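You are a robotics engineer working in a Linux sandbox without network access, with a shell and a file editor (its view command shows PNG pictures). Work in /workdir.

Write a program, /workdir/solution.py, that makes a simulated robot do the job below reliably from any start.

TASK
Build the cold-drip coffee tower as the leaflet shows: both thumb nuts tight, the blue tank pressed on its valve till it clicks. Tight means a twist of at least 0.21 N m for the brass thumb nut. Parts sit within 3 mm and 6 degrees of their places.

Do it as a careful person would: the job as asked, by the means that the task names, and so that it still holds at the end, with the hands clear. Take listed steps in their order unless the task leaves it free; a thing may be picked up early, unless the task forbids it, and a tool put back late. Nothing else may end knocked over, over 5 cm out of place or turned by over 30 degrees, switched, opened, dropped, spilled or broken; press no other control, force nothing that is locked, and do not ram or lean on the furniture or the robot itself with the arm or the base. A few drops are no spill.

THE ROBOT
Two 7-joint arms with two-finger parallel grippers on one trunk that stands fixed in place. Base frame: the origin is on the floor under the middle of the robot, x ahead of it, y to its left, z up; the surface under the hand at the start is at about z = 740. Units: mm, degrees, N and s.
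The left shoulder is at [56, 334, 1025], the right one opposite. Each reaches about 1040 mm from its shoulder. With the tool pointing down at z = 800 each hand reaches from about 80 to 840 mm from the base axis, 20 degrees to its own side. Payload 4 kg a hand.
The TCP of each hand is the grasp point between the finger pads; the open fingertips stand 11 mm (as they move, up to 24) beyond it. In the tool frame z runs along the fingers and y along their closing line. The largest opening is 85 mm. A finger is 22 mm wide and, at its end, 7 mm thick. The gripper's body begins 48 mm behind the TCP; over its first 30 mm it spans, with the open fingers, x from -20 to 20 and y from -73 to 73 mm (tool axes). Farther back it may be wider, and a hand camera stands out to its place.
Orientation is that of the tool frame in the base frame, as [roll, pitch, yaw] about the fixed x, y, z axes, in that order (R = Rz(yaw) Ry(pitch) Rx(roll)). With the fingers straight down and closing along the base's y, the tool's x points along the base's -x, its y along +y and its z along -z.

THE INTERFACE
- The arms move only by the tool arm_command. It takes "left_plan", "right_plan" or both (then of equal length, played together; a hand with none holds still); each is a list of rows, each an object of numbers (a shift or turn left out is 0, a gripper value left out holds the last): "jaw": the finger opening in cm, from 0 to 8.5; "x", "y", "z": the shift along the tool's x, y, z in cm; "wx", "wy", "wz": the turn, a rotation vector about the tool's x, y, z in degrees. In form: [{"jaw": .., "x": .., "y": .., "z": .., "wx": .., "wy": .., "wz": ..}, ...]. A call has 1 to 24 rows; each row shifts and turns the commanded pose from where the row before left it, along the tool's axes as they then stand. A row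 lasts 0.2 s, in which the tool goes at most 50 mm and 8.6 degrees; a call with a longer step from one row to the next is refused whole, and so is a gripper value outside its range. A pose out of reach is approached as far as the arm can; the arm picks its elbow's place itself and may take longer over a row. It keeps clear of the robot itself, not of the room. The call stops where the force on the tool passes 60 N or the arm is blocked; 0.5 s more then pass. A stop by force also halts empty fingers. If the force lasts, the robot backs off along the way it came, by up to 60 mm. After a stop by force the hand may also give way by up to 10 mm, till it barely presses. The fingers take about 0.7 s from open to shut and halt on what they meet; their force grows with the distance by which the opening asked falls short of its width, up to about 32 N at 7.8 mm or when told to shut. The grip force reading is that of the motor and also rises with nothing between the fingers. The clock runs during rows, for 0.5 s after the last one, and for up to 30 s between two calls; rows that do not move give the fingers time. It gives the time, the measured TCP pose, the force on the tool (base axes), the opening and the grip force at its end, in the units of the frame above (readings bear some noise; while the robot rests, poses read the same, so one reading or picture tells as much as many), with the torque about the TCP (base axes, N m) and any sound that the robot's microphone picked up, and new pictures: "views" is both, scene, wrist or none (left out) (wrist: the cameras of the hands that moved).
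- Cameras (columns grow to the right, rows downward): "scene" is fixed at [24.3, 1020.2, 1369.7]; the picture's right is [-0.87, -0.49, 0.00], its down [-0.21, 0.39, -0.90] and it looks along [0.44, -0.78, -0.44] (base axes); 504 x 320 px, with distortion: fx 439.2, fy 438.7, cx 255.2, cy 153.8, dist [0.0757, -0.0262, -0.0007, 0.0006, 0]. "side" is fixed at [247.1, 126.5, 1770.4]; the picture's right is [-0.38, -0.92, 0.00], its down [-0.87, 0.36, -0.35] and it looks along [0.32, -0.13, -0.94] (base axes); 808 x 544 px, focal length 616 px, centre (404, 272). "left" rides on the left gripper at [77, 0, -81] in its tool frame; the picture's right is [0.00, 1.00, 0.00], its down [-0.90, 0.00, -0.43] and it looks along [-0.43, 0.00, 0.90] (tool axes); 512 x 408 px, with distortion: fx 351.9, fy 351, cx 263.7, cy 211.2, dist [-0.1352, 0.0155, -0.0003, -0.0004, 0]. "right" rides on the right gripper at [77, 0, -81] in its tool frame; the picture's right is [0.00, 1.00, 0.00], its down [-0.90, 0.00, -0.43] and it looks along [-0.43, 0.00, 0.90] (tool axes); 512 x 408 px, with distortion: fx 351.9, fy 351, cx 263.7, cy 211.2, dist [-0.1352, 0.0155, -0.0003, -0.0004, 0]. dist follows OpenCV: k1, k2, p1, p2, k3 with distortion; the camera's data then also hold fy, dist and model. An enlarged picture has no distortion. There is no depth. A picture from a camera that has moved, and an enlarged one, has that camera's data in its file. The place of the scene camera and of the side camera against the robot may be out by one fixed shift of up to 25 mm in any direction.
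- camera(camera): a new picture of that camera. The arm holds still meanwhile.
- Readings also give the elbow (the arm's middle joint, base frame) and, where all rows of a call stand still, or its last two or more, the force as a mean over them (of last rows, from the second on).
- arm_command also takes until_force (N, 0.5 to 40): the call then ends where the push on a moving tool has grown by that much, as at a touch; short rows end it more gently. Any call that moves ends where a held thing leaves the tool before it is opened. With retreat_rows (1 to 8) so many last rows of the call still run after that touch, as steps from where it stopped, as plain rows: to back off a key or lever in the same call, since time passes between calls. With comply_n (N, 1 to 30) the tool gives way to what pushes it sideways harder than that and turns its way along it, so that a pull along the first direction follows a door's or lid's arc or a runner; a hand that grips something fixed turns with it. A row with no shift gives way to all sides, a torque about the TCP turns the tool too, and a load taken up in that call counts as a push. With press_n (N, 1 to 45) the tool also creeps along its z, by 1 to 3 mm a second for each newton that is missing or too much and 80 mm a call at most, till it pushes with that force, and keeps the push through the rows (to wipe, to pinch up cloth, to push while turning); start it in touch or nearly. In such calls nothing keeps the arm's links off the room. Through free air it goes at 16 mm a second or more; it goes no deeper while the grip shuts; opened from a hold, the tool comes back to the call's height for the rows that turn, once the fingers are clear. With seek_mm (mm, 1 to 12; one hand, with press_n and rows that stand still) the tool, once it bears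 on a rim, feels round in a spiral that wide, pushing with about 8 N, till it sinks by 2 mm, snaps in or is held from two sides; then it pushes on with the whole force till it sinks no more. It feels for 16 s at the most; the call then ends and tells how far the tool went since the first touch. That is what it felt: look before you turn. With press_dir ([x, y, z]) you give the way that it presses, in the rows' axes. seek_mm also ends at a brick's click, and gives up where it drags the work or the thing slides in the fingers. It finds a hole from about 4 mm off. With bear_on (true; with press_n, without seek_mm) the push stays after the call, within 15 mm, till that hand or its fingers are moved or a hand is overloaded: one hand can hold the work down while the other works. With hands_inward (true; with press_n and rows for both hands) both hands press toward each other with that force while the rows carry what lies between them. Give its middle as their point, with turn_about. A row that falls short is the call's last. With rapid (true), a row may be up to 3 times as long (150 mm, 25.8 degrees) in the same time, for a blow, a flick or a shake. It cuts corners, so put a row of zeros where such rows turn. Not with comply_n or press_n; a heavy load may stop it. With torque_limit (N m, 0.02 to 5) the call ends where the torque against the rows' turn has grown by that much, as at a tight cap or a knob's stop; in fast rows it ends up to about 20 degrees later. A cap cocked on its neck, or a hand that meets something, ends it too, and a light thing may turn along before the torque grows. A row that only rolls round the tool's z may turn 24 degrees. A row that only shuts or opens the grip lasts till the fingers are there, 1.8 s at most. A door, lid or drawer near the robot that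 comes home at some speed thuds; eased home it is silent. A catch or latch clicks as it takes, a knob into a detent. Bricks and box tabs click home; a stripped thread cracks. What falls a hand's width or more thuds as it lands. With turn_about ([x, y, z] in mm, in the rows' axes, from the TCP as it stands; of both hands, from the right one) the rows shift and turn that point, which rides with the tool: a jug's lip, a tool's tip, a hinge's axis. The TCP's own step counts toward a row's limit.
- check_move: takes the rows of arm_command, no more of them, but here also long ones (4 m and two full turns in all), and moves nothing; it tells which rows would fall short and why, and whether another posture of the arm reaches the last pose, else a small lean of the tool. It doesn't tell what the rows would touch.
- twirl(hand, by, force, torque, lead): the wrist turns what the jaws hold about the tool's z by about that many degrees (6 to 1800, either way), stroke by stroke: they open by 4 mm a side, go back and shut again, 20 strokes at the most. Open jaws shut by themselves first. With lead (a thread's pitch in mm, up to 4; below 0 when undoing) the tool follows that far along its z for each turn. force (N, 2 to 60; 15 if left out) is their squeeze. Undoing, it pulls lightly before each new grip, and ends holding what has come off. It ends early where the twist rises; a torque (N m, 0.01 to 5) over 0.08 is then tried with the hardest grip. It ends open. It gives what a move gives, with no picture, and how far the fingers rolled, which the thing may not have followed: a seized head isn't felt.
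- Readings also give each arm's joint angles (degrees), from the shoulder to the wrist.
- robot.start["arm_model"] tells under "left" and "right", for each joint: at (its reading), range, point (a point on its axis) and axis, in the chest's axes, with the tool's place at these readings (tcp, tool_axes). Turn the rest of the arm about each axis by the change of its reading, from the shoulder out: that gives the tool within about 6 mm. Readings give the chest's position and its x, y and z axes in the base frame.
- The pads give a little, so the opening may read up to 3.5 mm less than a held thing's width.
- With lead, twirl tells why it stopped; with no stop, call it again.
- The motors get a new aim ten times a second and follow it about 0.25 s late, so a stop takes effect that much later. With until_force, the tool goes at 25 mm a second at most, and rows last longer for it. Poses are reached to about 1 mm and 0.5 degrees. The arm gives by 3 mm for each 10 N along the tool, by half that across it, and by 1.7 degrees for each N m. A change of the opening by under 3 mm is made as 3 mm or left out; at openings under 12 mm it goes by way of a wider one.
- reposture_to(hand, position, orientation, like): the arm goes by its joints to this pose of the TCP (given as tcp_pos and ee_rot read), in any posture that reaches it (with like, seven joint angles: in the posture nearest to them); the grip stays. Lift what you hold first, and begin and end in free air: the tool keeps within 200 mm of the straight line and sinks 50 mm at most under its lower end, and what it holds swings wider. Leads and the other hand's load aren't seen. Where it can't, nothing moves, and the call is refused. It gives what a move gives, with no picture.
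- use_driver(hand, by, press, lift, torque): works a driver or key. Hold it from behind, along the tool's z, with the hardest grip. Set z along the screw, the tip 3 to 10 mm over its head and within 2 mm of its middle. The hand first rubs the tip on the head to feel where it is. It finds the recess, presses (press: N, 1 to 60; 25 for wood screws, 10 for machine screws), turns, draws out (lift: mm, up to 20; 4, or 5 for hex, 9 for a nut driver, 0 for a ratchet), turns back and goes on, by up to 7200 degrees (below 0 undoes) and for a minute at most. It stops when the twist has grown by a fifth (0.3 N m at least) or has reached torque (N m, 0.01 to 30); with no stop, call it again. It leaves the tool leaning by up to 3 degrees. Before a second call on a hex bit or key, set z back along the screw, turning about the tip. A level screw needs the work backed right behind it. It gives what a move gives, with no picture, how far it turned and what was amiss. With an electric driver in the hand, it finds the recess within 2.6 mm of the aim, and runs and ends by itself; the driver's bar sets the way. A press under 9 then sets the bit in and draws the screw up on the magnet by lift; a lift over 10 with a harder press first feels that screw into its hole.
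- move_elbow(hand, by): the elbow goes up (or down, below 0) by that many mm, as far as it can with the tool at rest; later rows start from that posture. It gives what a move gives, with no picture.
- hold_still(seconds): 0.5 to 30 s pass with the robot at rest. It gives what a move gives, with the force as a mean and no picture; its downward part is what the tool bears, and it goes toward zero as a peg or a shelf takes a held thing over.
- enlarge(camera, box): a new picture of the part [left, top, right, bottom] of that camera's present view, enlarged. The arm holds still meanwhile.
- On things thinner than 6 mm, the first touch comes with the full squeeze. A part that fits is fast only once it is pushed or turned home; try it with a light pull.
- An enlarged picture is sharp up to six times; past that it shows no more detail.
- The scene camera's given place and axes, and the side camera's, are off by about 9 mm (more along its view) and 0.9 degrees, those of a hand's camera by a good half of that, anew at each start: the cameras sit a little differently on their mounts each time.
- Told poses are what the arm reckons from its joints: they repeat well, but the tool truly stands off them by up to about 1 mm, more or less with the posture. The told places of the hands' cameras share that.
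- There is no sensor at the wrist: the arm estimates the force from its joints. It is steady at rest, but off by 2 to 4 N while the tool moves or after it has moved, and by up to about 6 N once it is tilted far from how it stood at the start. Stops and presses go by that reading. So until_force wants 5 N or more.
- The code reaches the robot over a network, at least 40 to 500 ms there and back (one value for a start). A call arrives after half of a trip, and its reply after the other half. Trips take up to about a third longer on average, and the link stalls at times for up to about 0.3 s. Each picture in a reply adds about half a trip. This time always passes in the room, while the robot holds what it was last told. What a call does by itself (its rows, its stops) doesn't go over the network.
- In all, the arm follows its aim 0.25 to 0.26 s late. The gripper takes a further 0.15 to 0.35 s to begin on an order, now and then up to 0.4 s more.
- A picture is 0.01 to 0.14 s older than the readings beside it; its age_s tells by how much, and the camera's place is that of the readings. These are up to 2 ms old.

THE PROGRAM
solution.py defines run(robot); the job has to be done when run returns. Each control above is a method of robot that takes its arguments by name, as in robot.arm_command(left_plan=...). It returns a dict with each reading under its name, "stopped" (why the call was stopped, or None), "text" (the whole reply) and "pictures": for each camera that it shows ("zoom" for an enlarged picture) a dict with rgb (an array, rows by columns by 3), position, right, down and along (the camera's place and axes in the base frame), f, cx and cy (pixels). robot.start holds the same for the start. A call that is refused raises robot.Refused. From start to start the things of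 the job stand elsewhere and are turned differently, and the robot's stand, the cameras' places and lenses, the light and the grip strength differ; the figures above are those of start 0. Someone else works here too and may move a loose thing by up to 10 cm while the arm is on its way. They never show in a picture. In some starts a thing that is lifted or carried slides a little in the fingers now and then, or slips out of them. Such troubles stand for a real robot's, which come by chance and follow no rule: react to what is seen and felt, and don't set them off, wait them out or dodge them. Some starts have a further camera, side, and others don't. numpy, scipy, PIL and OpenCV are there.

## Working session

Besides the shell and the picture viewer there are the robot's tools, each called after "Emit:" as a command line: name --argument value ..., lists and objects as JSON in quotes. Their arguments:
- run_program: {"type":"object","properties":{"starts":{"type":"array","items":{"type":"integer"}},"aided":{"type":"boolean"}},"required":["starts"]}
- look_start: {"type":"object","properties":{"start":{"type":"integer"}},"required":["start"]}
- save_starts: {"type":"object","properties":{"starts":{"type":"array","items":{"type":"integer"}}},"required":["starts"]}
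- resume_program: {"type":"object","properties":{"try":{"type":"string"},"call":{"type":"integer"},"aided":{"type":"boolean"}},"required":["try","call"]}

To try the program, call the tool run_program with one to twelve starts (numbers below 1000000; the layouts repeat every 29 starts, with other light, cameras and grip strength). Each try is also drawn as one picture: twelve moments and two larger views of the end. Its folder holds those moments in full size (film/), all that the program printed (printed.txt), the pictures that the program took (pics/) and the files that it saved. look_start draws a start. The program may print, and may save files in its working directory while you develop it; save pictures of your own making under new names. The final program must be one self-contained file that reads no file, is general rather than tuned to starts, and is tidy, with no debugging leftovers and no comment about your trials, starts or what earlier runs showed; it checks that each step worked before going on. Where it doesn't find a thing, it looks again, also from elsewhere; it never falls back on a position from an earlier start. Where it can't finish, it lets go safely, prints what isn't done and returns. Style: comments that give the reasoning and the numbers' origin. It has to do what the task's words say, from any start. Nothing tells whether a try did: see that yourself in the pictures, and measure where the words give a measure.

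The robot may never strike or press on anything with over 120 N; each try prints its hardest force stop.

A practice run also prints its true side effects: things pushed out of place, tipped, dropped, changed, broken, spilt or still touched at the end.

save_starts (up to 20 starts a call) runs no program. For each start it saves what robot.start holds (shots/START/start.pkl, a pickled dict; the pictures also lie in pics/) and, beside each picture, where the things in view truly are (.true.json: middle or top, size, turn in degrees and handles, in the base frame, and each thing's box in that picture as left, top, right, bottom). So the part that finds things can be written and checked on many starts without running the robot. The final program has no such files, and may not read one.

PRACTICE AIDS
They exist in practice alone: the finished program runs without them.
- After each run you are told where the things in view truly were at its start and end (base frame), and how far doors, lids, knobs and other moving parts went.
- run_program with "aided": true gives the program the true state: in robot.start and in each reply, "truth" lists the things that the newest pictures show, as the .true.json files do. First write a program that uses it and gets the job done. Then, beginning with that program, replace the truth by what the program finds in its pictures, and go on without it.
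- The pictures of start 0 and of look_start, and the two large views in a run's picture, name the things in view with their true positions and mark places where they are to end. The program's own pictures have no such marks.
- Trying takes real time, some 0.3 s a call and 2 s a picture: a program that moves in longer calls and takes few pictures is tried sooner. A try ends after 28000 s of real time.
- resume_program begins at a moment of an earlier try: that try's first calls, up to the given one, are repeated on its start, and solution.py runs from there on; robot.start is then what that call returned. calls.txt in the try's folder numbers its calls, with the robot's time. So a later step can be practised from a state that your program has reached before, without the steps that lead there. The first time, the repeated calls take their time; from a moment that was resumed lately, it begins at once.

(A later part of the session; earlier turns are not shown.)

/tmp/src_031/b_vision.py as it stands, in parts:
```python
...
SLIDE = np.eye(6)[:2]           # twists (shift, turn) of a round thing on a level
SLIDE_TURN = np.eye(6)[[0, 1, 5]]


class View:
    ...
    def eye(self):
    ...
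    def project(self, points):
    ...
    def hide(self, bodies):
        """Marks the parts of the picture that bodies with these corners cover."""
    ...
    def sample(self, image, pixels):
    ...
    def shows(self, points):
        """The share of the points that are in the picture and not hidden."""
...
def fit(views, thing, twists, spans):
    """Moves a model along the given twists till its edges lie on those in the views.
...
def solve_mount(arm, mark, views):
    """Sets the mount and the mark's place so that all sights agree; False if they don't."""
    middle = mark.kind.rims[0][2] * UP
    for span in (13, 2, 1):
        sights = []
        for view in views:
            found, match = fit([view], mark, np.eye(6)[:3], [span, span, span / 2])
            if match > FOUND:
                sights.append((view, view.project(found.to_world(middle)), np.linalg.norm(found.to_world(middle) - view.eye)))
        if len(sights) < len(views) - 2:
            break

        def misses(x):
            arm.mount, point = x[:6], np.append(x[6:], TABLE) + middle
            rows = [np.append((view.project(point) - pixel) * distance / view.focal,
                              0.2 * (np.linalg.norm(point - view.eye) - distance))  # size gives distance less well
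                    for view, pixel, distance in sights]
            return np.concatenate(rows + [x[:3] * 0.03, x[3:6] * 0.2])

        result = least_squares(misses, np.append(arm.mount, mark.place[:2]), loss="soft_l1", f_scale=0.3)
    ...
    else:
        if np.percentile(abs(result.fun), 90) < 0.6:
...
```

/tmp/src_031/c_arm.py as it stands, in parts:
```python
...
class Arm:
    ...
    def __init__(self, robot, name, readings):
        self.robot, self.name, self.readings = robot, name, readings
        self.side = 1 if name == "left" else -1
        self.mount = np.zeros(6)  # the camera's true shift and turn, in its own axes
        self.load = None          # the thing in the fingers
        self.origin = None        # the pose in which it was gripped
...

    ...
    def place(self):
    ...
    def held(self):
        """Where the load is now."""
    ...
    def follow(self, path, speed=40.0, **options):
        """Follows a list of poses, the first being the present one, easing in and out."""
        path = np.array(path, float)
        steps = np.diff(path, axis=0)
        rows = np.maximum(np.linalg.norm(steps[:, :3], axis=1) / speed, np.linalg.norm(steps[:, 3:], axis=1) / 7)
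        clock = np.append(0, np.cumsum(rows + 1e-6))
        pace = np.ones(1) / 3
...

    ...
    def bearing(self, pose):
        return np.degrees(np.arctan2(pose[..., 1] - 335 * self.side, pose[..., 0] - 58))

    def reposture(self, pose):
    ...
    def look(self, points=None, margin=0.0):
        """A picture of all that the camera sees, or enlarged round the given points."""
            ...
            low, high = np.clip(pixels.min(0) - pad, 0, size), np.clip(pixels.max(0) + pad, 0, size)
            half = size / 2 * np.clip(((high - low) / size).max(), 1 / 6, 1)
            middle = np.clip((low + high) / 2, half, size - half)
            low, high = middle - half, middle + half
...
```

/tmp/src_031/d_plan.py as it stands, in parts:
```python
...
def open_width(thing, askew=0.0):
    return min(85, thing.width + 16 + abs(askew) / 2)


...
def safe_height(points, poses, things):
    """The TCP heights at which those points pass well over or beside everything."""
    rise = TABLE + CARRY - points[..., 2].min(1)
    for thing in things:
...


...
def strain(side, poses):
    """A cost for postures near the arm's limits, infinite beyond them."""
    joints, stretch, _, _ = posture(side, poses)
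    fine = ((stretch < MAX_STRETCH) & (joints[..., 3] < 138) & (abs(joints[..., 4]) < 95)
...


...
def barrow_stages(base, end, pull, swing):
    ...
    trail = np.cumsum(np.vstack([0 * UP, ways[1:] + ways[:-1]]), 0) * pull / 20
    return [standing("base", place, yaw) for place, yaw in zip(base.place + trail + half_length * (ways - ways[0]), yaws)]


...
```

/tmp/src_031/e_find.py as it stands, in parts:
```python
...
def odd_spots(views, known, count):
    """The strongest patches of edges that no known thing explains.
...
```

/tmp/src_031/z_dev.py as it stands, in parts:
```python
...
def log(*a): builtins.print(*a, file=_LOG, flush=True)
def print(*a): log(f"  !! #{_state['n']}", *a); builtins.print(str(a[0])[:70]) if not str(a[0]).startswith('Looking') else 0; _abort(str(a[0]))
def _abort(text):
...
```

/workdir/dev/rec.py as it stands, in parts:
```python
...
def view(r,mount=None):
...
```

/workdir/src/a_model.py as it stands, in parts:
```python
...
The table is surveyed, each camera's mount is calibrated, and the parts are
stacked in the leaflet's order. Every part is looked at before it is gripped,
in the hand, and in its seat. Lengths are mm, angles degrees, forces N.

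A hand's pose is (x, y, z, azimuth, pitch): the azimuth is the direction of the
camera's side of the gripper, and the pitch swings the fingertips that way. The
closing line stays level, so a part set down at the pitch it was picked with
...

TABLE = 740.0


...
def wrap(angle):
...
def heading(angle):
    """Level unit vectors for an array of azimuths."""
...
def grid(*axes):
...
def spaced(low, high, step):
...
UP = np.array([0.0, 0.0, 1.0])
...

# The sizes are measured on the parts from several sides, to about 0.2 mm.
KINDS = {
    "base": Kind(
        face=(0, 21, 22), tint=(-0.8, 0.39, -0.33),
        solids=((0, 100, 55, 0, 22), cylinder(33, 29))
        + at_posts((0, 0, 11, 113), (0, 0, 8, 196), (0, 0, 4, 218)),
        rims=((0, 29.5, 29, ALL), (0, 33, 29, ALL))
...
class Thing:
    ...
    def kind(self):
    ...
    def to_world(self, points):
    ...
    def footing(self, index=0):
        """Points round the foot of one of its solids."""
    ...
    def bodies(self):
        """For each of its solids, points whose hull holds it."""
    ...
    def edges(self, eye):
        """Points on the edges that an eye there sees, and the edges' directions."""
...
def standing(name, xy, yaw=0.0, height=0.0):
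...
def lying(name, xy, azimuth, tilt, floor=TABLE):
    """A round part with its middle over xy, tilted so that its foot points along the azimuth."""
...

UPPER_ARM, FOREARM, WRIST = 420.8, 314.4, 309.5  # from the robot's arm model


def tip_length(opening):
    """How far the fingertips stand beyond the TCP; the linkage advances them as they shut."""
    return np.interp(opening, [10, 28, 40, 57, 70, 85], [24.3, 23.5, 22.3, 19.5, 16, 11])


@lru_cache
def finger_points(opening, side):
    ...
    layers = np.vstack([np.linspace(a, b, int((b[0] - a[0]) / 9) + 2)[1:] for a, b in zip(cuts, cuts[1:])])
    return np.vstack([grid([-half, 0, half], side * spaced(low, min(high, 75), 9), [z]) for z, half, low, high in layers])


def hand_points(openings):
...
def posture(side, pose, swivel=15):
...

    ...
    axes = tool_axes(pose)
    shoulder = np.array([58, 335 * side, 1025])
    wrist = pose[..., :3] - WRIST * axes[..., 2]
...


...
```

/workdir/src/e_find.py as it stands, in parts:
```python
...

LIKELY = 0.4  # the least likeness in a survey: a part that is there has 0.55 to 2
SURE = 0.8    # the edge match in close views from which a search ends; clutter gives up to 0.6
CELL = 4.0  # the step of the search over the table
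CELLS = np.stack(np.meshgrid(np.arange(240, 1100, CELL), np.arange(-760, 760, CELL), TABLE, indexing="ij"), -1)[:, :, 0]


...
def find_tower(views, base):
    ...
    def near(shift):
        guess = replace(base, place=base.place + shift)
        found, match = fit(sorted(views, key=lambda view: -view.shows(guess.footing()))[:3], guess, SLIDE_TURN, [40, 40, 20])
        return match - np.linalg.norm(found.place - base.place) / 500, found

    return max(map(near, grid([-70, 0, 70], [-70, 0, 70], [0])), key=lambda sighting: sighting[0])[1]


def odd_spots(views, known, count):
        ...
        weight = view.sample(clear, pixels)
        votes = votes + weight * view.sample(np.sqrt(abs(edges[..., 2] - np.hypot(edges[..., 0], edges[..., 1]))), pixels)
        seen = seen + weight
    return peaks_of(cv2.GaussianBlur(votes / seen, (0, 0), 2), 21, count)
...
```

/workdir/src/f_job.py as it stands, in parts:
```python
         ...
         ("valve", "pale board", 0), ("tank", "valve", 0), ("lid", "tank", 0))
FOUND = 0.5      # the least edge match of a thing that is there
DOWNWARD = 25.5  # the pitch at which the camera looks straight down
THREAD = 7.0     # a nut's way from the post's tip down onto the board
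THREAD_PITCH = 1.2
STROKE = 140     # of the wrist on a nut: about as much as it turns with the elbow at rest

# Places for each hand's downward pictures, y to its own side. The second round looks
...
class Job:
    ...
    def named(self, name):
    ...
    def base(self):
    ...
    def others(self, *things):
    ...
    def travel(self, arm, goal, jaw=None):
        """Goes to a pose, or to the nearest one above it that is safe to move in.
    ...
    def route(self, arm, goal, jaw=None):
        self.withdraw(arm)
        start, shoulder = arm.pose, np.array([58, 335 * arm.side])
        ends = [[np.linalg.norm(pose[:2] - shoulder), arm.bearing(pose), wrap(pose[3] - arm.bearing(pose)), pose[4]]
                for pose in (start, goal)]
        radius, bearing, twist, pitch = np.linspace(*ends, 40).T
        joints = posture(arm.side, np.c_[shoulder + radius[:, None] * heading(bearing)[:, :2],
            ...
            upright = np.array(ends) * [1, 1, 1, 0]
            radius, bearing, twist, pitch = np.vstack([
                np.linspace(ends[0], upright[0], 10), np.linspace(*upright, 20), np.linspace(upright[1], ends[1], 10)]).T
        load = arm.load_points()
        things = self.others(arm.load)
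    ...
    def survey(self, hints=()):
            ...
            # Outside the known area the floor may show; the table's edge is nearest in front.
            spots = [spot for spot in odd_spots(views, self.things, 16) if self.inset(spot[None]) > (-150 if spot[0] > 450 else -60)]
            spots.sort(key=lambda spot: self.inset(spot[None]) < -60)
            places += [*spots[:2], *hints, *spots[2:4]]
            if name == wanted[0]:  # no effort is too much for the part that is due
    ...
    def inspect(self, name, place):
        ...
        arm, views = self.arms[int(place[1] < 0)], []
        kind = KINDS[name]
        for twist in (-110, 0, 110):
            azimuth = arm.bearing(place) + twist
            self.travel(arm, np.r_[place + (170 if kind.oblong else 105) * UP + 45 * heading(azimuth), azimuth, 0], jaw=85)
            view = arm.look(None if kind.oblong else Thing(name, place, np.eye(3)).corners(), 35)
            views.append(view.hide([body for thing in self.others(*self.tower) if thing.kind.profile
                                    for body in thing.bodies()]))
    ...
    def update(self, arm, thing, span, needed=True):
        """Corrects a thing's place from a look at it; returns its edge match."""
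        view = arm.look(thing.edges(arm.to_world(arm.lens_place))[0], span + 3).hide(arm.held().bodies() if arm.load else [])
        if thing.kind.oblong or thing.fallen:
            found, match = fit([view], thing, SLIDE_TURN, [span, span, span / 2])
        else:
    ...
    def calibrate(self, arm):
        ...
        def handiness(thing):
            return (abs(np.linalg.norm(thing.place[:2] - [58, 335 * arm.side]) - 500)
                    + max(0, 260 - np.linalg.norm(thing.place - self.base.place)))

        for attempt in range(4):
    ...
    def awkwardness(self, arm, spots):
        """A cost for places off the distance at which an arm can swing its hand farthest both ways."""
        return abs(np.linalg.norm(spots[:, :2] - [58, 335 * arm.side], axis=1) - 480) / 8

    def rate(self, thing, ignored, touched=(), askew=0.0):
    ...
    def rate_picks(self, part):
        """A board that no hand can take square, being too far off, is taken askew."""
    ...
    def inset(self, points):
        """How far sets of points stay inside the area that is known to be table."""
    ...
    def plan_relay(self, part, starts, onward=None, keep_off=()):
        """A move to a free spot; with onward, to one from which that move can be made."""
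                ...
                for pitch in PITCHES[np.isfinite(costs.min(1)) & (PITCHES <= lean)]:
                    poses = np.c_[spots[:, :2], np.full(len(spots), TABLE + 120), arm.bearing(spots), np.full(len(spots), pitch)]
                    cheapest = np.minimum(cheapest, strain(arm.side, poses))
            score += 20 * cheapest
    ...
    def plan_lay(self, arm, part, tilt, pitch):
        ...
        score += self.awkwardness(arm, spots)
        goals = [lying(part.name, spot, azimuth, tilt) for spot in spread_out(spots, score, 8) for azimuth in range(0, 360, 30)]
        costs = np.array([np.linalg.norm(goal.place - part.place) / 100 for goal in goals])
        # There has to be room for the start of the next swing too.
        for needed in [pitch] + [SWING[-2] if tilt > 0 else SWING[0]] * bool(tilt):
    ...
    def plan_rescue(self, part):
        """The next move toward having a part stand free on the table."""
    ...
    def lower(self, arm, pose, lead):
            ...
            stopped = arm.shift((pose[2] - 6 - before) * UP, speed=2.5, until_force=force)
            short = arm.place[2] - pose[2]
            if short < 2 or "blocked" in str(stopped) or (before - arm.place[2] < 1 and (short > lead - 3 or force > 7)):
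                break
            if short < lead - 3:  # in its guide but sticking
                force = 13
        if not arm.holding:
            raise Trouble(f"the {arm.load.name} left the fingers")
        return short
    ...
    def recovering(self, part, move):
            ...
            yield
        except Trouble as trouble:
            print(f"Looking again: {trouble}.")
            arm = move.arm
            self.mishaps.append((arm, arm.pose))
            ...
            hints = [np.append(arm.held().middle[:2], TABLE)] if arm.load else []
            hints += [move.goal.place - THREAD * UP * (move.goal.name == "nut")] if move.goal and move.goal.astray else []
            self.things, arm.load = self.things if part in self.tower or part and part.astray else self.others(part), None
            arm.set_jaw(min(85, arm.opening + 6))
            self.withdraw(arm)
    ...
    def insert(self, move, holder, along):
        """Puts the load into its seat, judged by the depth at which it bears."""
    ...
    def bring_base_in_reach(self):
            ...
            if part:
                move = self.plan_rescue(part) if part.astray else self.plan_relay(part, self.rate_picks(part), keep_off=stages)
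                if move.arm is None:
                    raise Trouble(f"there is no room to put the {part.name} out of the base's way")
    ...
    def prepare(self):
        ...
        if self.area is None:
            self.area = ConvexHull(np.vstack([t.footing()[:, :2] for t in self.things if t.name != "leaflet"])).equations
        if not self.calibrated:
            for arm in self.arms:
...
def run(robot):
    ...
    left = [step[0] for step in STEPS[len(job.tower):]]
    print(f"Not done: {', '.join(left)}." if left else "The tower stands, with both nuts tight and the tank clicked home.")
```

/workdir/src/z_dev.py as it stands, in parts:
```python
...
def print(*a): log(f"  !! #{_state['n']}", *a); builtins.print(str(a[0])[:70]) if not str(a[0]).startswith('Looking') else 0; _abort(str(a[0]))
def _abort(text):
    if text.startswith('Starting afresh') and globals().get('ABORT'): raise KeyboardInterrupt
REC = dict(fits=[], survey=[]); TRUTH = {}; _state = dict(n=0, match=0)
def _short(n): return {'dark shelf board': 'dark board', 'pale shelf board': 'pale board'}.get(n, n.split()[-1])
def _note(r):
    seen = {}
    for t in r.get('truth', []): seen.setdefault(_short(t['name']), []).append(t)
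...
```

```bash
cd /workdir; cat > /tmp/ed.py <<'EOF'
def sub(p,*pairs):
    p='/workdir/src/'+p; s=open(p).read()
    for old,new in pairs:
        assert s.count(old)==1,(s.count(old),old)
        s=s.replace(old,new)
    open(p,'w').write(s)
EOF
python3 - <<'EOF'
import sys; sys.path.insert(0,'/tmp')
from ed import sub
sub('a_model.py',
('''stacked in the leaflet's order. Every part is looked at before it is gripped,
in the hand, and in its seat. Lengths are mm, angles degrees, forces N.
''','''stacked in the leaflet's order. Every part is looked at before it is gripped,
in the hand, and in its seat, and the seat is confirmed by the depth at which
the part bears. A part that is moved, slips or falls over is searched for and
stood up again. Lengths are mm, angles degrees, forces N.
'''),
('TABLE = 740.0\n','TABLE = 740.0  # its height, as the task gives it\n'),
('''    return np.vstack([grid([-half, 0, half], side * spaced(low, min(high, 75), 9), [z]) for z, half, low, high in layers])
''','''    return np.vstack([grid([-half, 0, half], side * spaced(low, min(high, 75), 9), [z])
                      for z, half, low, high in layers])
'''),
('''UPPER_ARM, FOREARM, WRIST = 420.8, 314.4, 309.5  # from the robot's arm model

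''','''UPPER_ARM, FOREARM, WRIST = 420.8, 314.4, 309.5  # from the robot's arm model


def shoulder_of(side):
    """Where the arm model's first three axes meet; side is 1 for the left arm, -1 for the right."""
    return np.array([58.0, 335.0 * side, 1025.0])

'''),
('shoulder = np.array([58, 335 * side, 1025])','shoulder = shoulder_of(side)'),
('# The sizes are measured on the parts from several sides, to about 0.2 mm.\n',
 '''# The sizes are the parts' own, measured in close pictures from several sides to about
# 0.2 mm. Each seat is the sum of the heights under it, less the depth of its spigot.
'''),
)
sub('b_vision.py',
('''                sights.append((view, view.project(found.to_world(middle)), np.linalg.norm(found.to_world(middle) - view.eye)))
''','''                centre = found.to_world(middle)
                sights.append((view, view.project(centre), np.linalg.norm(centre - view.eye)))
'''),
('''    for span in (13, 2, 1):
''','''    for span in (13, 2, 1):  # at first the told mount's error, seen from 270 mm, is searched
'''),
('''            return np.concatenate(rows + [x[:3] * 0.03, x[3:6] * 0.2])
''','''            return np.concatenate(rows + [x[:3] * 0.03, x[3:6] * 0.2])  # a weak pull to the told mount
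'''),
('''SLIDE_TURN = np.eye(6)[[0, 1, 5]]
''','''SLIDE_TURN = np.eye(6)[[0, 1, 5]]
FOUND = 0.5                     # the least edge match of a thing that is there: a quarter of its edges
'''))
sub('c_arm.py',
('''        self.side = 1 if name == "left" else -1
''','''        self.side = 1 if name == "left" else -1
        self.shoulder = shoulder_of(self.side)[:2]
'''),
('''        return np.degrees(np.arctan2(pose[..., 1] - 335 * self.side, pose[..., 0] - 58))
''','''        return np.degrees(np.arctan2(pose[..., 1] - self.shoulder[1], pose[..., 0] - self.shoulder[0]))

    def distance(self, pose):
        return np.linalg.norm(pose[..., :2] - self.shoulder, axis=-1)
'''),
('''        """Follows a list of poses, the first being the present one, easing in and out."""
''','''        """Follows a list of poses, the first being the present one, easing in and out.

        The speed is in mm a row. It and the 7 degrees stay under a row's limits of 50 and 8.6.
        """
'''),
('''            half = size / 2 * np.clip(((high - low) / size).max(), 1 / 6, 1)
''','''            half = size / 2 * np.clip(((high - low) / size).max(), 1 / 6, 1)  # sharp up to six times
'''))
sub('d_plan.py',
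('''    return [standing("base", place, yaw) for place, yaw in zip(base.place + trail + half_length * (ways - ways[0]), yaws)]
''','''    places = base.place + trail + half_length * (ways - ways[0])
    return [standing("base", place, yaw) for place, yaw in zip(places, yaws)]
'''),
('''    return min(85, thing.width + 16 + abs(askew) / 2)
''','''    """8 mm of room on each side covers a look's error; a board that lies askew needs more."""
    return min(85, thing.width + 16 + abs(askew) / 2)
'''),
('''    """A cost for postures near the arm's limits, infinite beyond them."""
''','''    """A cost for postures near the joints' ranges in the arm model, infinite within a margin of them."""
'''),
('''    """The TCP heights at which those points pass well over or beside everything."""
''','''    """The TCP heights at which those points pass 14 mm over or 22 mm beside everything.

    That allows for the corners that an arm cuts when it follows its aim late.
    """
'''))
sub('e_find.py',
('''LIKELY = 0.4  # the least likeness in a survey: a part that is there has 0.55 to 2
SURE = 0.8    # the edge match in close views from which a search ends; clutter gives up to 0.6
CELL = 4.0  # the step of the search over the table
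CELLS = np.stack(np.meshgrid(np.arange(240, 1100, CELL), np.arange(-760, 760, CELL), TABLE, indexing="ij"), -1)[:, :, 0]
''','''LIKELY = 0.4  # the least likeness in a survey; under FOUND, since any misfit of colour is taken off
SURE = 0.8    # the edge match that ends a search; a model free to tilt finds more chance edges
CELL = 4.0    # the step of the search over the table, which covers both arms' reach
CELLS = np.stack(np.meshgrid(np.arange(240, 1100, CELL), np.arange(-760, 760, CELL), TABLE, indexing="ij"), -1)[:, :, 0]
'''),
('''        found, match = fit(sorted(views, key=lambda view: -view.shows(guess.footing()))[:3], guess, SLIDE_TURN, [40, 40, 20])
''','''        fullest = sorted(views, key=lambda view: -view.shows(guess.footing()))[:3]
        found, match = fit(fullest, guess, SLIDE_TURN, [40, 40, 20])
'''),
('''    return max(map(near, grid([-70, 0, 70], [-70, 0, 70], [0])), key=lambda sighting: sighting[0])[1]
''','''    # With the fit's span this covers the 10 cm by which someone may move a thing.
    return max(map(near, grid([-70, 0, 70], [-70, 0, 70], [0])), key=lambda sighting: sighting[0])[1]
'''),
('''        votes = votes + weight * view.sample(np.sqrt(abs(edges[..., 2] - np.hypot(edges[..., 0], edges[..., 1]))), pixels)
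''','''        undirected = np.sqrt(abs(edges[..., 2] - np.hypot(edges[..., 0], edges[..., 1])))
        votes = votes + weight * view.sample(undirected, pixels)
'''))
sub('f_job.py',
('''FOUND = 0.5      # the least edge match of a thing that is there
''',''),
('''DOWNWARD = 25.5  # the pitch at which the camera looks straight down
THREAD = 7.0     # a nut's way from the post's tip down onto the board
THREAD_PITCH = 1.2
STROKE = 140     # of the wrist on a nut: about as much as it turns with the elbow at rest
''','''DOWNWARD = 25.5     # the pitch at which the camera looks straight down: its tilt on the gripper
THREAD = 7.0        # a nut's way from the post's tip down onto the board
THREAD_PITCH = 1.2  # that way over the nearly six turns that it takes
STROKE = 140        # of the wrist on a nut: about as much as it turns with the elbow at rest
'''),
('''        start, shoulder = arm.pose, np.array([58, 335 * arm.side])
        ends = [[np.linalg.norm(pose[:2] - shoulder), arm.bearing(pose), wrap(pose[3] - arm.bearing(pose)), pose[4]]
                for pose in (start, goal)]
''','''        start, shoulder = arm.pose, arm.shoulder
        ends = [[arm.distance(pose), arm.bearing(pose), wrap(pose[3] - arm.bearing(pose)), pose[4]]
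                for pose in (start, goal)]
'''),
('''            radius, bearing, twist, pitch = np.vstack([
                np.linspace(ends[0], upright[0], 10), np.linspace(*upright, 20), np.linspace(upright[1], ends[1], 10)]).T
''','''            radius, bearing, twist, pitch = np.vstack([np.linspace(ends[0], upright[0], 10), np.linspace(*upright, 20),
                                                       np.linspace(upright[1], ends[1], 10)]).T
'''),
('''            spots = [spot for spot in odd_spots(views, self.things, 16) if self.inset(spot[None]) > (-150 if spot[0] > 450 else -60)]
''','''            spots = [spot for spot in odd_spots(views, self.things, 16)
                     if self.inset(spot[None]) > (-150 if spot[0] > 450 else -60)]
'''),
('''        kind = KINDS[name]
        for twist in (-110, 0, 110):
            azimuth = arm.bearing(place) + twist
            self.travel(arm, np.r_[place + (170 if kind.oblong else 105) * UP + 45 * heading(azimuth), azimuth, 0], jaw=85)
''','''        kind = KINDS[name]
        above = place + (170 if kind.oblong else 105) * UP  # high enough to show all of it
        for twist in (-110, 0, 110):
            azimuth = arm.bearing(place) + twist
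            self.travel(arm, np.r_[above + 45 * heading(azimuth), azimuth, 0], jaw=85)
'''),
('''        view = arm.look(thing.edges(arm.to_world(arm.lens_place))[0], span + 3).hide(arm.held().bodies() if arm.load else [])
''','''        view = arm.look(thing.edges(arm.to_world(arm.lens_place))[0], span + 3)
        view.hide(arm.held().bodies() if arm.load else [])
'''),
('''            return (abs(np.linalg.norm(thing.place[:2] - [58, 335 * arm.side]) - 500)
                    + max(0, 260 - np.linalg.norm(thing.place - self.base.place)))
''','''            return abs(arm.distance(thing.place) - 500) + max(0, 260 - np.linalg.norm(thing.place - self.base.place))
'''),
('''        return abs(np.linalg.norm(spots[:, :2] - [58, 335 * arm.side], axis=1) - 480) / 8
''','''        return abs(arm.distance(spots) - 480) / 8
'''),
('''                    poses = np.c_[spots[:, :2], np.full(len(spots), TABLE + 120), arm.bearing(spots), np.full(len(spots), pitch)]
''','''                    poses = np.stack(np.broadcast_arrays(*spots.T[:2], TABLE + 120, arm.bearing(spots), pitch), -1)
'''),
('''        goals = [lying(part.name, spot, azimuth, tilt) for spot in spread_out(spots, score, 8) for azimuth in range(0, 360, 30)]
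''','''        goals = [lying(part.name, spot, azimuth, tilt)
                 for spot in spread_out(spots, score, 8) for azimuth in range(0, 360, 30)]
'''),
('''            short = arm.place[2] - pose[2]
            if short < 2 or "blocked" in str(stopped) or (before - arm.place[2] < 1 and (short > lead - 3 or force > 7)):
                break
            if short < lead - 3:  # in its guide but sticking
                force = 13
''','''            short = arm.place[2] - pose[2]
            stuck, entered = before - arm.place[2] < 1, short < lead - 3
            if short < 2 or "blocked" in str(stopped) or (stuck and (not entered or force > 7)):
                break
            if entered:  # in its guide but sticking
                force = 13
'''),
('''            hints += [move.goal.place - THREAD * UP * (move.goal.name == "nut")] if move.goal and move.goal.astray else []
            self.things, arm.load = self.things if part in self.tower or part and part.astray else self.others(part), None
''','''            if move.goal and move.goal.astray:  # it may have dropped into its seat
                hints.append(move.goal.place - THREAD * UP * (move.goal.name == "nut"))
            if part and part not in self.tower and not part.astray:  # so that it gets a close look
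                self.things = self.others(part)
            arm.load = None
'''),
('''                move = self.plan_rescue(part) if part.astray else self.plan_relay(part, self.rate_picks(part), keep_off=stages)
''','''                move = (self.plan_rescue(part) if part.astray
                        else self.plan_relay(part, self.rate_picks(part), keep_off=stages))
'''),
('''            self.area = ConvexHull(np.vstack([t.footing()[:, :2] for t in self.things if t.name != "leaflet"])).equations
''','''            feet = np.vstack([thing.footing() for thing in self.others(self.named("leaflet"))])
            self.area = ConvexHull(feet[:, :2]).equations
'''),
('''            except Trouble as trouble:
                print(f"Starting afresh: {trouble}.")
''','''            except Exception as trouble:  # whatever it is, the hands have to let go safely
                print(f"Starting afresh: {trouble}.")
'''),
('''    print(f"Not done: {', '.join(left)}." if left else "The tower stands, with both nuts tight and the tank clicked home.")
''','''    if left:
        print(f"Not done: {', '.join(left)}.")
    else:
        print("The tower stands, with both nuts tight and the tank clicked home.")
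'''))
EOF
grep -n "335" src/*.py; for f in src/[a-y]_*.py; do awk -v f=$f 'length>120{print f":"FNR": "length": "$0}' $f; done
python3 - <<'EOF'
p='/workdir/src/z_dev.py'; s=open(p).read()
old="def _abort(text):\n"
new="def _abort(text):\n    if text.startswith('Starting afresh'):\n        import traceback; log('\\n'.join(l for l in traceback.format_exc().split('\\n') if not l.startswith('    ') and ' in g' not in l)[-500:])\n"
s=s.replace(old,new); open(p,'w').write(s)
EOF
./mk.sh
```

```text
src/a_model.py:375:    return np.array([58.0, 335.0 * side, 1025.0])
```

Emit:
run_program --starts '[58,59,60,61,62,63]' --aided true

```text
start 58: the program ran to its end; ended at 1534 s after 626 calls; force stops 0; side effects: none; picture: runs/032_start58/film.png
truly, at the start (base frame, mm): tower base middle [585.0, -19.0, 849.0], turned -89.0 degrees; clear carafe middle [386.0, 224.0, 770.0], turned 93.0 degrees; black funnel middle [513.0, 252.0, 748.0], turned -127.0 degrees; dark shelf board middle [451.0, 26.0, 746.0], turned -74.0 degrees; amber grounds cup middle [502.0, 366.0, 767.0], turned -151.0 degrees; mesh filter middle [719.0, -11.0, 761.0], turned 171.0 degrees; white drip spreader middle [644.0, 321.0, 747.0], turned 113.0 degrees; pale shelf board middle [487.0, -417.0, 746.0], turned -23.0 degrees; steel drip valve middle [562.0, -254.0, 761.0], turned 50.0 degrees; wooden tank lid middle [760.0, -216.0, 752.0], turned 39.0 degrees; brass thumb nut middle [351.0, -22.0, 747.0], turned -124.0 degrees; brass thumb nut middle [417.0, -168.0, 747.0], turned 177.0 degrees; blue water tank middle [670.0, 173.0, 773.0], turned -41.0 degrees
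truly, at the end (base frame, mm): tower base middle [585.0, -19.0, 849.0], turned -89.0 degrees; clear carafe middle [585.0, -19.0, 792.0], turned 86.0 degrees; black funnel middle [585.0, -19.0, 822.0], turned -142.0 degrees; dark shelf board middle [585.0, -19.0, 858.0], turned -89.0 degrees; amber grounds cup middle [585.0, -18.0, 869.0], turned 171.0 degrees; mesh filter middle [585.0, -18.0, 866.0], turned -175.0 degrees; white drip spreader middle [585.0, -18.0, 896.0], turned 81.0 degrees; pale shelf board middle [585.0, -19.0, 942.0], turned 91.0 degrees; wooden tank lid middle [585.0, -19.0, 1023.0], turned 63.0 degrees; brass thumb nut middle [584.0, 51.0, 955.0], turned -100.0 degrees; brass thumb nut middle [587.0, -89.0, 955.0], turned -135.0 degrees; blue water tank middle [585.0, -20.0, 985.0], turned -61.0 degrees
The tower stands, with both nuts tight and the tank clicked home.

start 59: the program ran to its end; ended at 1468 s after 617 calls; force stops 0; side effects: none; picture: runs/032_start59/film.png
truly, at the start (base frame, mm): tower base middle [685.0, -262.0, 849.0], turned 96.0 degrees; clear carafe middle [801.0, 9.0, 770.0], turned 87.0 degrees; black funnel middle [465.0, 48.0, 748.0], turned 38.0 degrees; dark shelf board middle [734.0, 131.0, 746.0], turned -161.0 degrees; amber grounds cup middle [556.0, 310.0, 767.0], turned 171.0 degrees; mesh filter middle [705.0, 296.0, 761.0], turned -161.0 degrees; white drip spreader middle [571.0, 142.0, 747.0], turned 41.0 degrees; pale shelf board middle [613.0, -501.0, 746.0], turned -3.0 degrees; steel drip valve middle [567.0, -394.0, 761.0], turned -153.0 degrees; wooden tank lid middle [716.0, -66.0, 752.0], turned -101.0 degrees; brass thumb nut middle [598.0, -62.0,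 747.0], turned -24.0 degrees; brass thumb nut middle [520.0, -97.0, 747.0], turned -78.0 degrees; blue water tank middle [519.0, -300.0, 773.0], turned -140.0 degrees
truly, at the end (base frame, mm): tower base middle [686.0, -262.0, 849.0], turned 96.0 degrees; clear carafe middle [686.0, -261.0, 792.0], turned 49.0 degrees; black funnel middle [687.0, -260.0, 822.0], turned 29.0 degrees; dark shelf board middle [686.0, -261.0, 858.0], turned -84.0 degrees; amber grounds cup middle [686.0, -261.0, 869.0], turned -177.0 degrees; mesh filter middle [687.0, -261.0, 866.0], turned 159.0 degrees; white drip spreader middle [687.0, -261.0, 896.0], turned 45.0 degrees; pale shelf board middle [686.0, -262.0, 942.0], turned 96.0 degrees; steel drip valve middle [687.0, -261.0, 947.0], turned 161.0 degrees; wooden tank lid middle [687.0, -261.0, 1023.0], turned -117.0 degrees; brass thumb nut middle [678.0, -192.0, 955.0], turned -64.0 degrees; brass thumb nut middle [693.0, -331.0, 955.0], turned -148.0 degrees; blue water tank middle [687.0, -261.0, 985.0], turned -148.0 degrees
The tower stands, with both nuts tight and the tank clicked home.

start 60: the program ran to its end; ended at 1208 s after 503 calls; force stops 0; side effects: none; picture: runs/032_start60/film.png
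truly, at the start (base frame, mm): tower base middle [562.0, -55.0, 849.0], turned -178.0 degrees; clear carafe middle [612.0, 89.0, 770.0], turned -109.0 degrees; black funnel middle [438.0, 160.0, 748.0], turned -136.0 degrees; dark shelf board middle [441.0, 350.0, 746.0], turned -55.0 degrees; amber grounds cup middle [736.0, 33.0, 767.0], turned 9.0 degrees; mesh filter middle [672.0, 412.0, 761.0], turned -87.0 degrees; white drip spreader middle [740.0, 234.0, 747.0], turned 143.0 degrees; pale shelf board middle [561.0, -243.0, 746.0], turned -94.0 degrees; steel drip valve middle [651.0, -344.0, 761.0], turned 80.0 degrees; wooden tank lid middle [733.0, -68.0, 752.0], turned -115.0 degrees; brass thumb nut middle [747.0, -283.0, 747.0], turned -55.0 degrees; brass thumb nut middle [394.0, -105.0, 747.0], turned 145.0 degrees; blue water tank middle [674.0, -226.0, 773.0], turned 0.0 degrees
truly, at the end (base frame, mm): tower base middle [562.0, -55.0, 849.0], turned -178.0 degrees; clear carafe middle [562.0, -54.0, 792.0], turned -115.0 degrees; black funnel middle [562.0, -54.0, 822.0], turned -135.0 degrees; dark shelf board middle [563.0, -55.0, 858.0], turned 2.0 degrees; amber grounds cup middle [563.0, -54.0, 869.0], turned -12.0 degrees; mesh filter middle [563.0, -55.0, 866.0], turned -130.0 degrees; white drip spreader middle [563.0, -54.0, 896.0], turned 115.0 degrees; pale shelf board middle [563.0, -55.0, 942.0], turned -178.0 degrees; steel drip valve middle [562.0, -55.0, 947.0], turned 112.0 degrees; wooden tank lid middle [562.0, -55.0, 1023.0], turned -113.0 degrees; brass thumb nut middle [632.0, -52.0, 955.0], turned -23.0 degrees; brass thumb nut middle [492.0, -57.0, 955.0], turned -158.0 degrees; blue water tank middle [562.0, -55.0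, 985.0], turned 17.0 degrees
The tower stands, with both nuts tight and the tank clicked home.

start 61: the program ran to its end; ended at 1714 s after 689 calls; force stops 0; side effects: none; picture: runs/032_start61/film.png
truly, at the start (base frame, mm): tower base middle [695.0, 56.0, 849.0], turned -100.0 degrees; clear carafe middle [519.0, 274.0, 770.0], turned 103.0 degrees; black funnel middle [530.0, 402.0, 748.0], turned -78.0 degrees; dark shelf board middle [674.0, 449.0, 746.0], turned -104.0 degrees; amber grounds cup middle [511.0, 88.0, 767.0], turned -23.0 degrees; mesh filter middle [821.0, 296.0, 761.0], turned -82.0 degrees; white drip spreader middle [673.0, 246.0, 747.0], turned -157.0 degrees; pale shelf board middle [562.0, -76.0, 746.0], turned -98.0 degrees; steel drip valve middle [773.0, -309.0, 761.0], turned 127.0 degrees; wooden tank lid middle [687.0, -231.0, 752.0], turned 29.0 degrees; brass thumb nut middle [603.0, -246.0, 747.0], turned 35.0 degrees; brass thumb nut middle [485.0, -34.0, 747.0], turned 82.0 degrees; blue water tank middle [719.0, -121.0, 773.0], turned -32.0 degrees
truly, at the end (base frame, mm): tower base middle [642.0, 83.0, 849.0], turned -124.0 degrees; clear carafe middle [643.0, 84.0, 792.0], turned 143.0 degrees; black funnel middle [643.0, 85.0, 822.0], turned -60.0 degrees; dark shelf board middle [642.0, 84.0, 858.0], turned -124.0 degrees; amber grounds cup middle [643.0, 85.0, 869.0], turned 70.0 degrees; mesh filter middle [643.0, 85.0, 866.0], turned -74.0 degrees; white drip spreader middle [642.0, 85.0, 896.0], turned 168.0 degrees; pale shelf board middle [642.0, 83.0, 942.0], turned -124.0 degrees; steel drip valve middle [642.0, 82.0, 947.0], turned 155.0 degrees; wooden tank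 lid middle [642.0, 82.0, 1023.0], turned 39.0 degrees; brass thumb nut middle [681.0, 141.0, 955.0], turned 42.0 degrees; brass thumb nut middle [603.0, 26.0, 955.0], turned 81.0 degrees; blue water tank middle [642.0, 82.0, 985.0], turned -18.0 degrees
The tower stands, with both nuts tight and the tank clicked home.

start 62: the program ran to its end; ended at 1260 s after 549 calls; force stops 0; side effects: none; picture: runs/032_start62/film.png
truly, at the start (base frame, mm): tower base middle [520.0, -47.0, 849.0], turned -71.0 degrees; clear carafe middle [586.0, 113.0, 770.0], turned 2.0 degrees; black funnel middle [796.0, 382.0, 748.0], turned 123.0 degrees; dark shelf board middle [548.0, 285.0, 746.0], turned 66.0 degrees; amber grounds cup middle [703.0, 89.0, 767.0], turned -38.0 degrees; mesh filter middle [676.0, -52.0, 761.0], turned -156.0 degrees; white drip spreader middle [719.0, 199.0, 747.0], turned 30.0 degrees; pale shelf board middle [702.0, -317.0, 746.0], turned -94.0 degrees; steel drip valve middle [594.0, -344.0, 761.0], turned 45.0 degrees; wooden tank lid middle [460.0, -237.0, 752.0], turned -53.0 degrees; brass thumb nut middle [470.0, -346.0, 747.0], turned -7.0 degrees; brass thumb nut middle [421.0, -366.0, 747.0], turned -7.0 degrees; blue water tank middle [656.0, -169.0, 773.0], turned 172.0 degrees
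truly, at the end (base frame, mm): tower base middle [520.0, -47.0, 849.0], turned -71.0 degrees; clear carafe middle [520.0, -47.0, 792.0], turned 7.0 degrees; black funnel middle [520.0, -47.0, 822.0], turned 91.0 degrees; dark shelf board middle [520.0, -47.0, 858.0], turned -71.0 degrees; amber grounds cup middle [520.0, -47.0, 869.0], turned -22.0 degrees; mesh filter middle [520.0, -48.0, 866.0], turned -131.0 degrees; white drip spreader middle [520.0, -48.0, 896.0], turned 0.0 degrees; pale shelf board middle [521.0, -47.0, 942.0], turned -71.0 degrees; steel drip valve middle [521.0, -48.0, 947.0], turned 64.0 degrees; wooden tank lid middle [522.0, -48.0, 1023.0], turned -49.0 degrees; brass thumb nut middle [497.0, 19.0, 955.0], turned 47.0 degrees; brass thumb nut middle [543.0, -113.0, 955.0], turned -20.0 degrees; blue water tank middle [521.0, -48.0, 985.0], turned -170.0 degrees
The tower stands, with both nuts tight and the tank clicked home.

start 63: the program ran to its end; ended at 1565 s after 690 calls; force stops 0; side effects: none; picture: runs/032_start63/film.png
truly, at the start (base frame, mm): tower base middle [729.0, -75.0, 849.0], turned 180.0 degrees; clear carafe middle [838.0, 141.0, 770.0], turned -10.0 degrees; black funnel middle [541.0, 9.0, 748.0], turned 120.0 degrees; dark shelf board middle [695.0, 179.0, 746.0], turned -22.0 degrees; amber grounds cup middle [526.0, 236.0, 767.0], turned -177.0 degrees; mesh filter middle [472.0, 130.0, 761.0], turned -81.0 degrees; white drip spreader middle [634.0, 69.0, 747.0], turned -78.0 degrees; pale shelf board middle [802.0, -294.0, 746.0], turned -96.0 degrees; steel drip valve middle [527.0, -234.0, 761.0], turned 20.0 degrees; wooden tank lid middle [691.0, -353.0, 752.0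], turned 132.0 degrees; brass thumb nut middle [594.0, -123.0, 747.0], turned 96.0 degrees; brass thumb nut middle [587.0, -366.0, 747.0], turned -19.0 degrees; blue water tank middle [707.0, -580.0, 773.0], turned -176.0 degrees
truly, at the end (base frame, mm): tower base middle [585.0, -94.0, 849.0], turned -175.0 degrees; clear carafe middle [585.0, -93.0, 792.0], turned -37.0 degrees; black funnel middle [585.0, -93.0, 822.0], turned 87.0 degrees; dark shelf board middle [586.0, -94.0, 858.0], turned 5.0 degrees; amber grounds cup middle [587.0, -95.0, 869.0], turned -179.0 degrees; mesh filter middle [587.0, -95.0, 866.0], turned -106.0 degrees; white drip spreader middle [586.0, -94.0, 896.0], turned -89.0 degrees; pale shelf board middle [585.0, -94.0, 942.0], turned -175.0 degrees; steel drip valve middle [585.0, -93.0, 947.0], turned 25.0 degrees; wooden tank lid middle [585.0, -93.0, 1023.0], turned 159.0 degrees; brass thumb nut middle [655.0, -88.0, 955.0], turned 101.0 degrees; brass thumb nut middle [515.0, -100.0, 955.0], turned -15.0 degrees; blue water tank middle [585.0, -93.0, 985.0], turned -122.0 degrees
The tower stands, with both nuts tight and the tank clicked home.
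```

```bash
cd /workdir; dev/lg.sh 032 150 14; grep -A12 "install ('valve'" runs/032_start58/log.txt | cut -c1-170
```

```text
#### 032_start58
 !! #344 the nut is not where it should be.
 !! #391 SLIP
 #419 ins nut at [ 483 -107] m=1.13 tilt 179 err [-0.4 -1.7 -0.5] tilt 180
 TRUTH odd {'nut': [([484, -105, 747], 180)]}
 plan nut at [ 484 -107] left pitch -44 az 183->-120 cost 19.5 RELAY [424 -14] tilt 179->90
 #450 ins nut at [420 -20] m=1.14 tilt 90 err [ 0.5 -1.3 0.6] tilt 90
 plan nut at [423 -14] left pitch -44 az 240->-120 cost 13.3 RELAY [420 -20] tilt 90->0
end 626 1534.1 {}
#### 032_start59
 !! #110 the carafe is not where it should be.
end 617 1467.9 {}
#### 032_start60
end 503 1207.5 {}
#### 032_start61
 dragged to [648 76] 49
 dragged to [642 84] 55
 !! #275 the filter is not where it should be.
 !! #403 the pale board is not seen clearly in the fingers.
end 689 1714.2 {}
#### 032_start62
 !! #174 SLIP
end 549 1260.3 {}
#### 032_start63
 dragged to [585 -94] 5
 !! #346 SLIP
 !! #466 the nut is not where it should be.
 !! #593 SLIP
end 690 1565.2 {}
== #542 t=1405.7 install ('valve', 'pale board', 0)
  plan valve at [ 561. -255.] right pitch 0 az 22->39 cost 2.6 
    #544 fit valve approach m=1.42 d=[1.6 0.  0. ] err [ 0.3 -0.9  0. ] tilt 0
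    #547 fit valve grip m=1.23 d=[-0.4 -0.3  0. ] err [-0.1 -1.2  0. ] tilt 0
    #550 fit valve grip m=0.96 d=[-0.2 -0.9  0. ] err [-0.3 -1.2  0. ] tilt 1
    #554 fit pale board insert m=1.35 d=[ 0.1 -0.1  0. ] a=-0.30 err [-0.3 -0.6 -0. ] tilt 0 dyaw 0.5
    #556 hold valve m=1.02/0.96 d=[0. 0. 0.] a=[0. 0. 0.] err [-0.8 -1.5  0. ] tilt 1
      #563 arm_command ['stopped in row 13 (right hand): touch'] F [-1.6, -0.3, 3.1] [0.02, -0.2, -0.03] [585.1, -18.8, 979.6] 14.1 
  #563 lower short 0.0 lateral [0.3 0. ] F [-1.6, -0.3, 3.1]
    #566 fit valve insert m=1.22 d=[0.8 0.2 0. ] err [ 0.5 -0.4  0. ] tilt 0
== #566 t=1439.0 install ('tank', 'valve', 0)
  plan tank at [670. 175.] left pitch 5 az -22->-43 cost 3.4 
    #569 fit tank approach m=1.81 d=[ 0.4 -0.4  0. ] err [0.1 1.5 0. ] tilt 0
```

```bash
cd /workdir; grep -B9 -A22 "pale board is not seen" runs/032_start61/log.txt | cut -c1-190
```

```text
    #380 fit spreader insert m=2.37 d=[ 0.5 -0.3  0. ] err [-1.  -0.8  0.5] tilt 0
== #380 t=761.9 install ('pale board', 'base', 0)
  plan pale board at [ 562. -119.] left pitch 0 az -90->55 cost 4.1 
    #382 fit post measure_posts m=1.51 d=[-0.4 -0.   0. ] err [-0.4 -0.7  0. ] tilt 0
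    #384 fit post measure_posts m=1.56 d=[-0.3 -0.1  0. ] err [-1.2 -0.1  0. ] tilt 0
    #386 fit pale board approach m=2.82 d=[-1.1 -1.2  0. ] a=0.08 err [-0.6 -0.2  0. ] tilt 0 dyaw 0.1
    #389 fit pale board grip m=2.42 d=[-0.2  0.1  0. ] a=0.00 err [-0.8 -0.1  0. ] tilt 0 dyaw 0.1
    #396 settle left [ 0.34 -0.18 -0.4 ]
    #398 fit pale board grip m=2.37 d=[-1.  -0.1  0. ] a=-0.08 err [-1.8 -0.2  0. ] tilt 0 dyaw 0.0
  !! #403 Looking again: the pale board is not seen clearly in the fingers.
      #407 arm_command ['stopped in row 13 (left hand): touch'] F [-0.7, -0.5, 0.4] [0.24, -0.22, 0.03] [561.2, -120.2, 761.8] 58.0 
  #407 lower short 0.2 lateral [ 0.9 -0.1] F [-0.7, -0.5, 0.4]
    #413 reposture left elbow off [ 17. -52.   6.]
  #435 inspect pale board at [ 560. -119.  740.] 14s m=2.74 tilt 0 low -0.6 err [ 0.3  1.1 -0.5] tilt 0 dyaw 0.2
  survey #435 worst [('lid', np.float64(1.4)), ('nut', np.float64(1.3))] tube [array([ 551., -278.])]
  base err [-0.3  0.5 -0. ] tilt 0 dyaw 0.5
  plan pale board at [ 560. -119.] left pitch 0 az -90->-124 cost 4.4 
    #438 fit post measure_posts m=1.74 d=[-0.7 -0.5  0. ] err [-0.5 -0.4  0. ] tilt 0
    #440 fit post measure_posts m=1.74 d=[-0.5 -0.6  0. ] err [-1.3  0.2  0. ] tilt 0
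    #442 fit pale board approach m=2.77 d=[-1.2 -0.6  0. ] a=-0.08 err [-0.9  0.5  0. ] tilt 0 dyaw 0.2
    #445 fit pale board grip m=2.53 d=[-0.4 -0.2  0. ] a=-0.08 err [-1.3  0.2  0. ] tilt 0 dyaw 0.1
    #452 fit pale board grip m=2.22 d=[-1.   0.4  0. ] a=-0.23 err [-1.3  0.6  0. ] tilt 0 dyaw -0.0
    #456 hold pale board m=2.12/2.22 d=[0.8 0.2 0.6] a=[ 0.  -0.3  0.1] err [-1.2 -0.4 -0.2] tilt 0 dyaw -0.5
      #461 arm_command ['stopped in row 13 (left hand): touch'] F [0.0, -0.6, 0.3] [0.17, -0.03, 0.04] [642.8, 82.6, 957.7] 58.0 
  #461 lower short -0.6 lateral [ 0.1 -0.2] F [0.0, -0.6, 0.3]
    #464 fit pale board insert m=1.93 d=[ 0.  -0.5  0. ] a=-0.23 err [-0.9  0.4  0. ] tilt 0 dyaw 0.2
== #464 t=944.9 install ('nut', 'pale board', -70.0)
  plan nut at [485. -33.] left pitch 0 az -52->-35 cost 5.3 
    #466 fit nut approach m=1.16 d=[-1.1 -1.1  0. ] err [-1.3  0.2  0. ] tilt 0
    #469 fit nut grip m=1.09 d=[-0.6  0.   0. ] err [-1.9  0.3  0. ] tilt 0
    #473 fit nut grip m=1.14 d=[-0.8 -0.8  0. ] err [-1.7 -0.6  0. ] tilt 0
    #477 fit pale board insert m=1.87 d=[-0.2 -0.1  0. ] a=0.13 err [-1.1  0.3  0. ] tilt 0 dyaw 0.3
```

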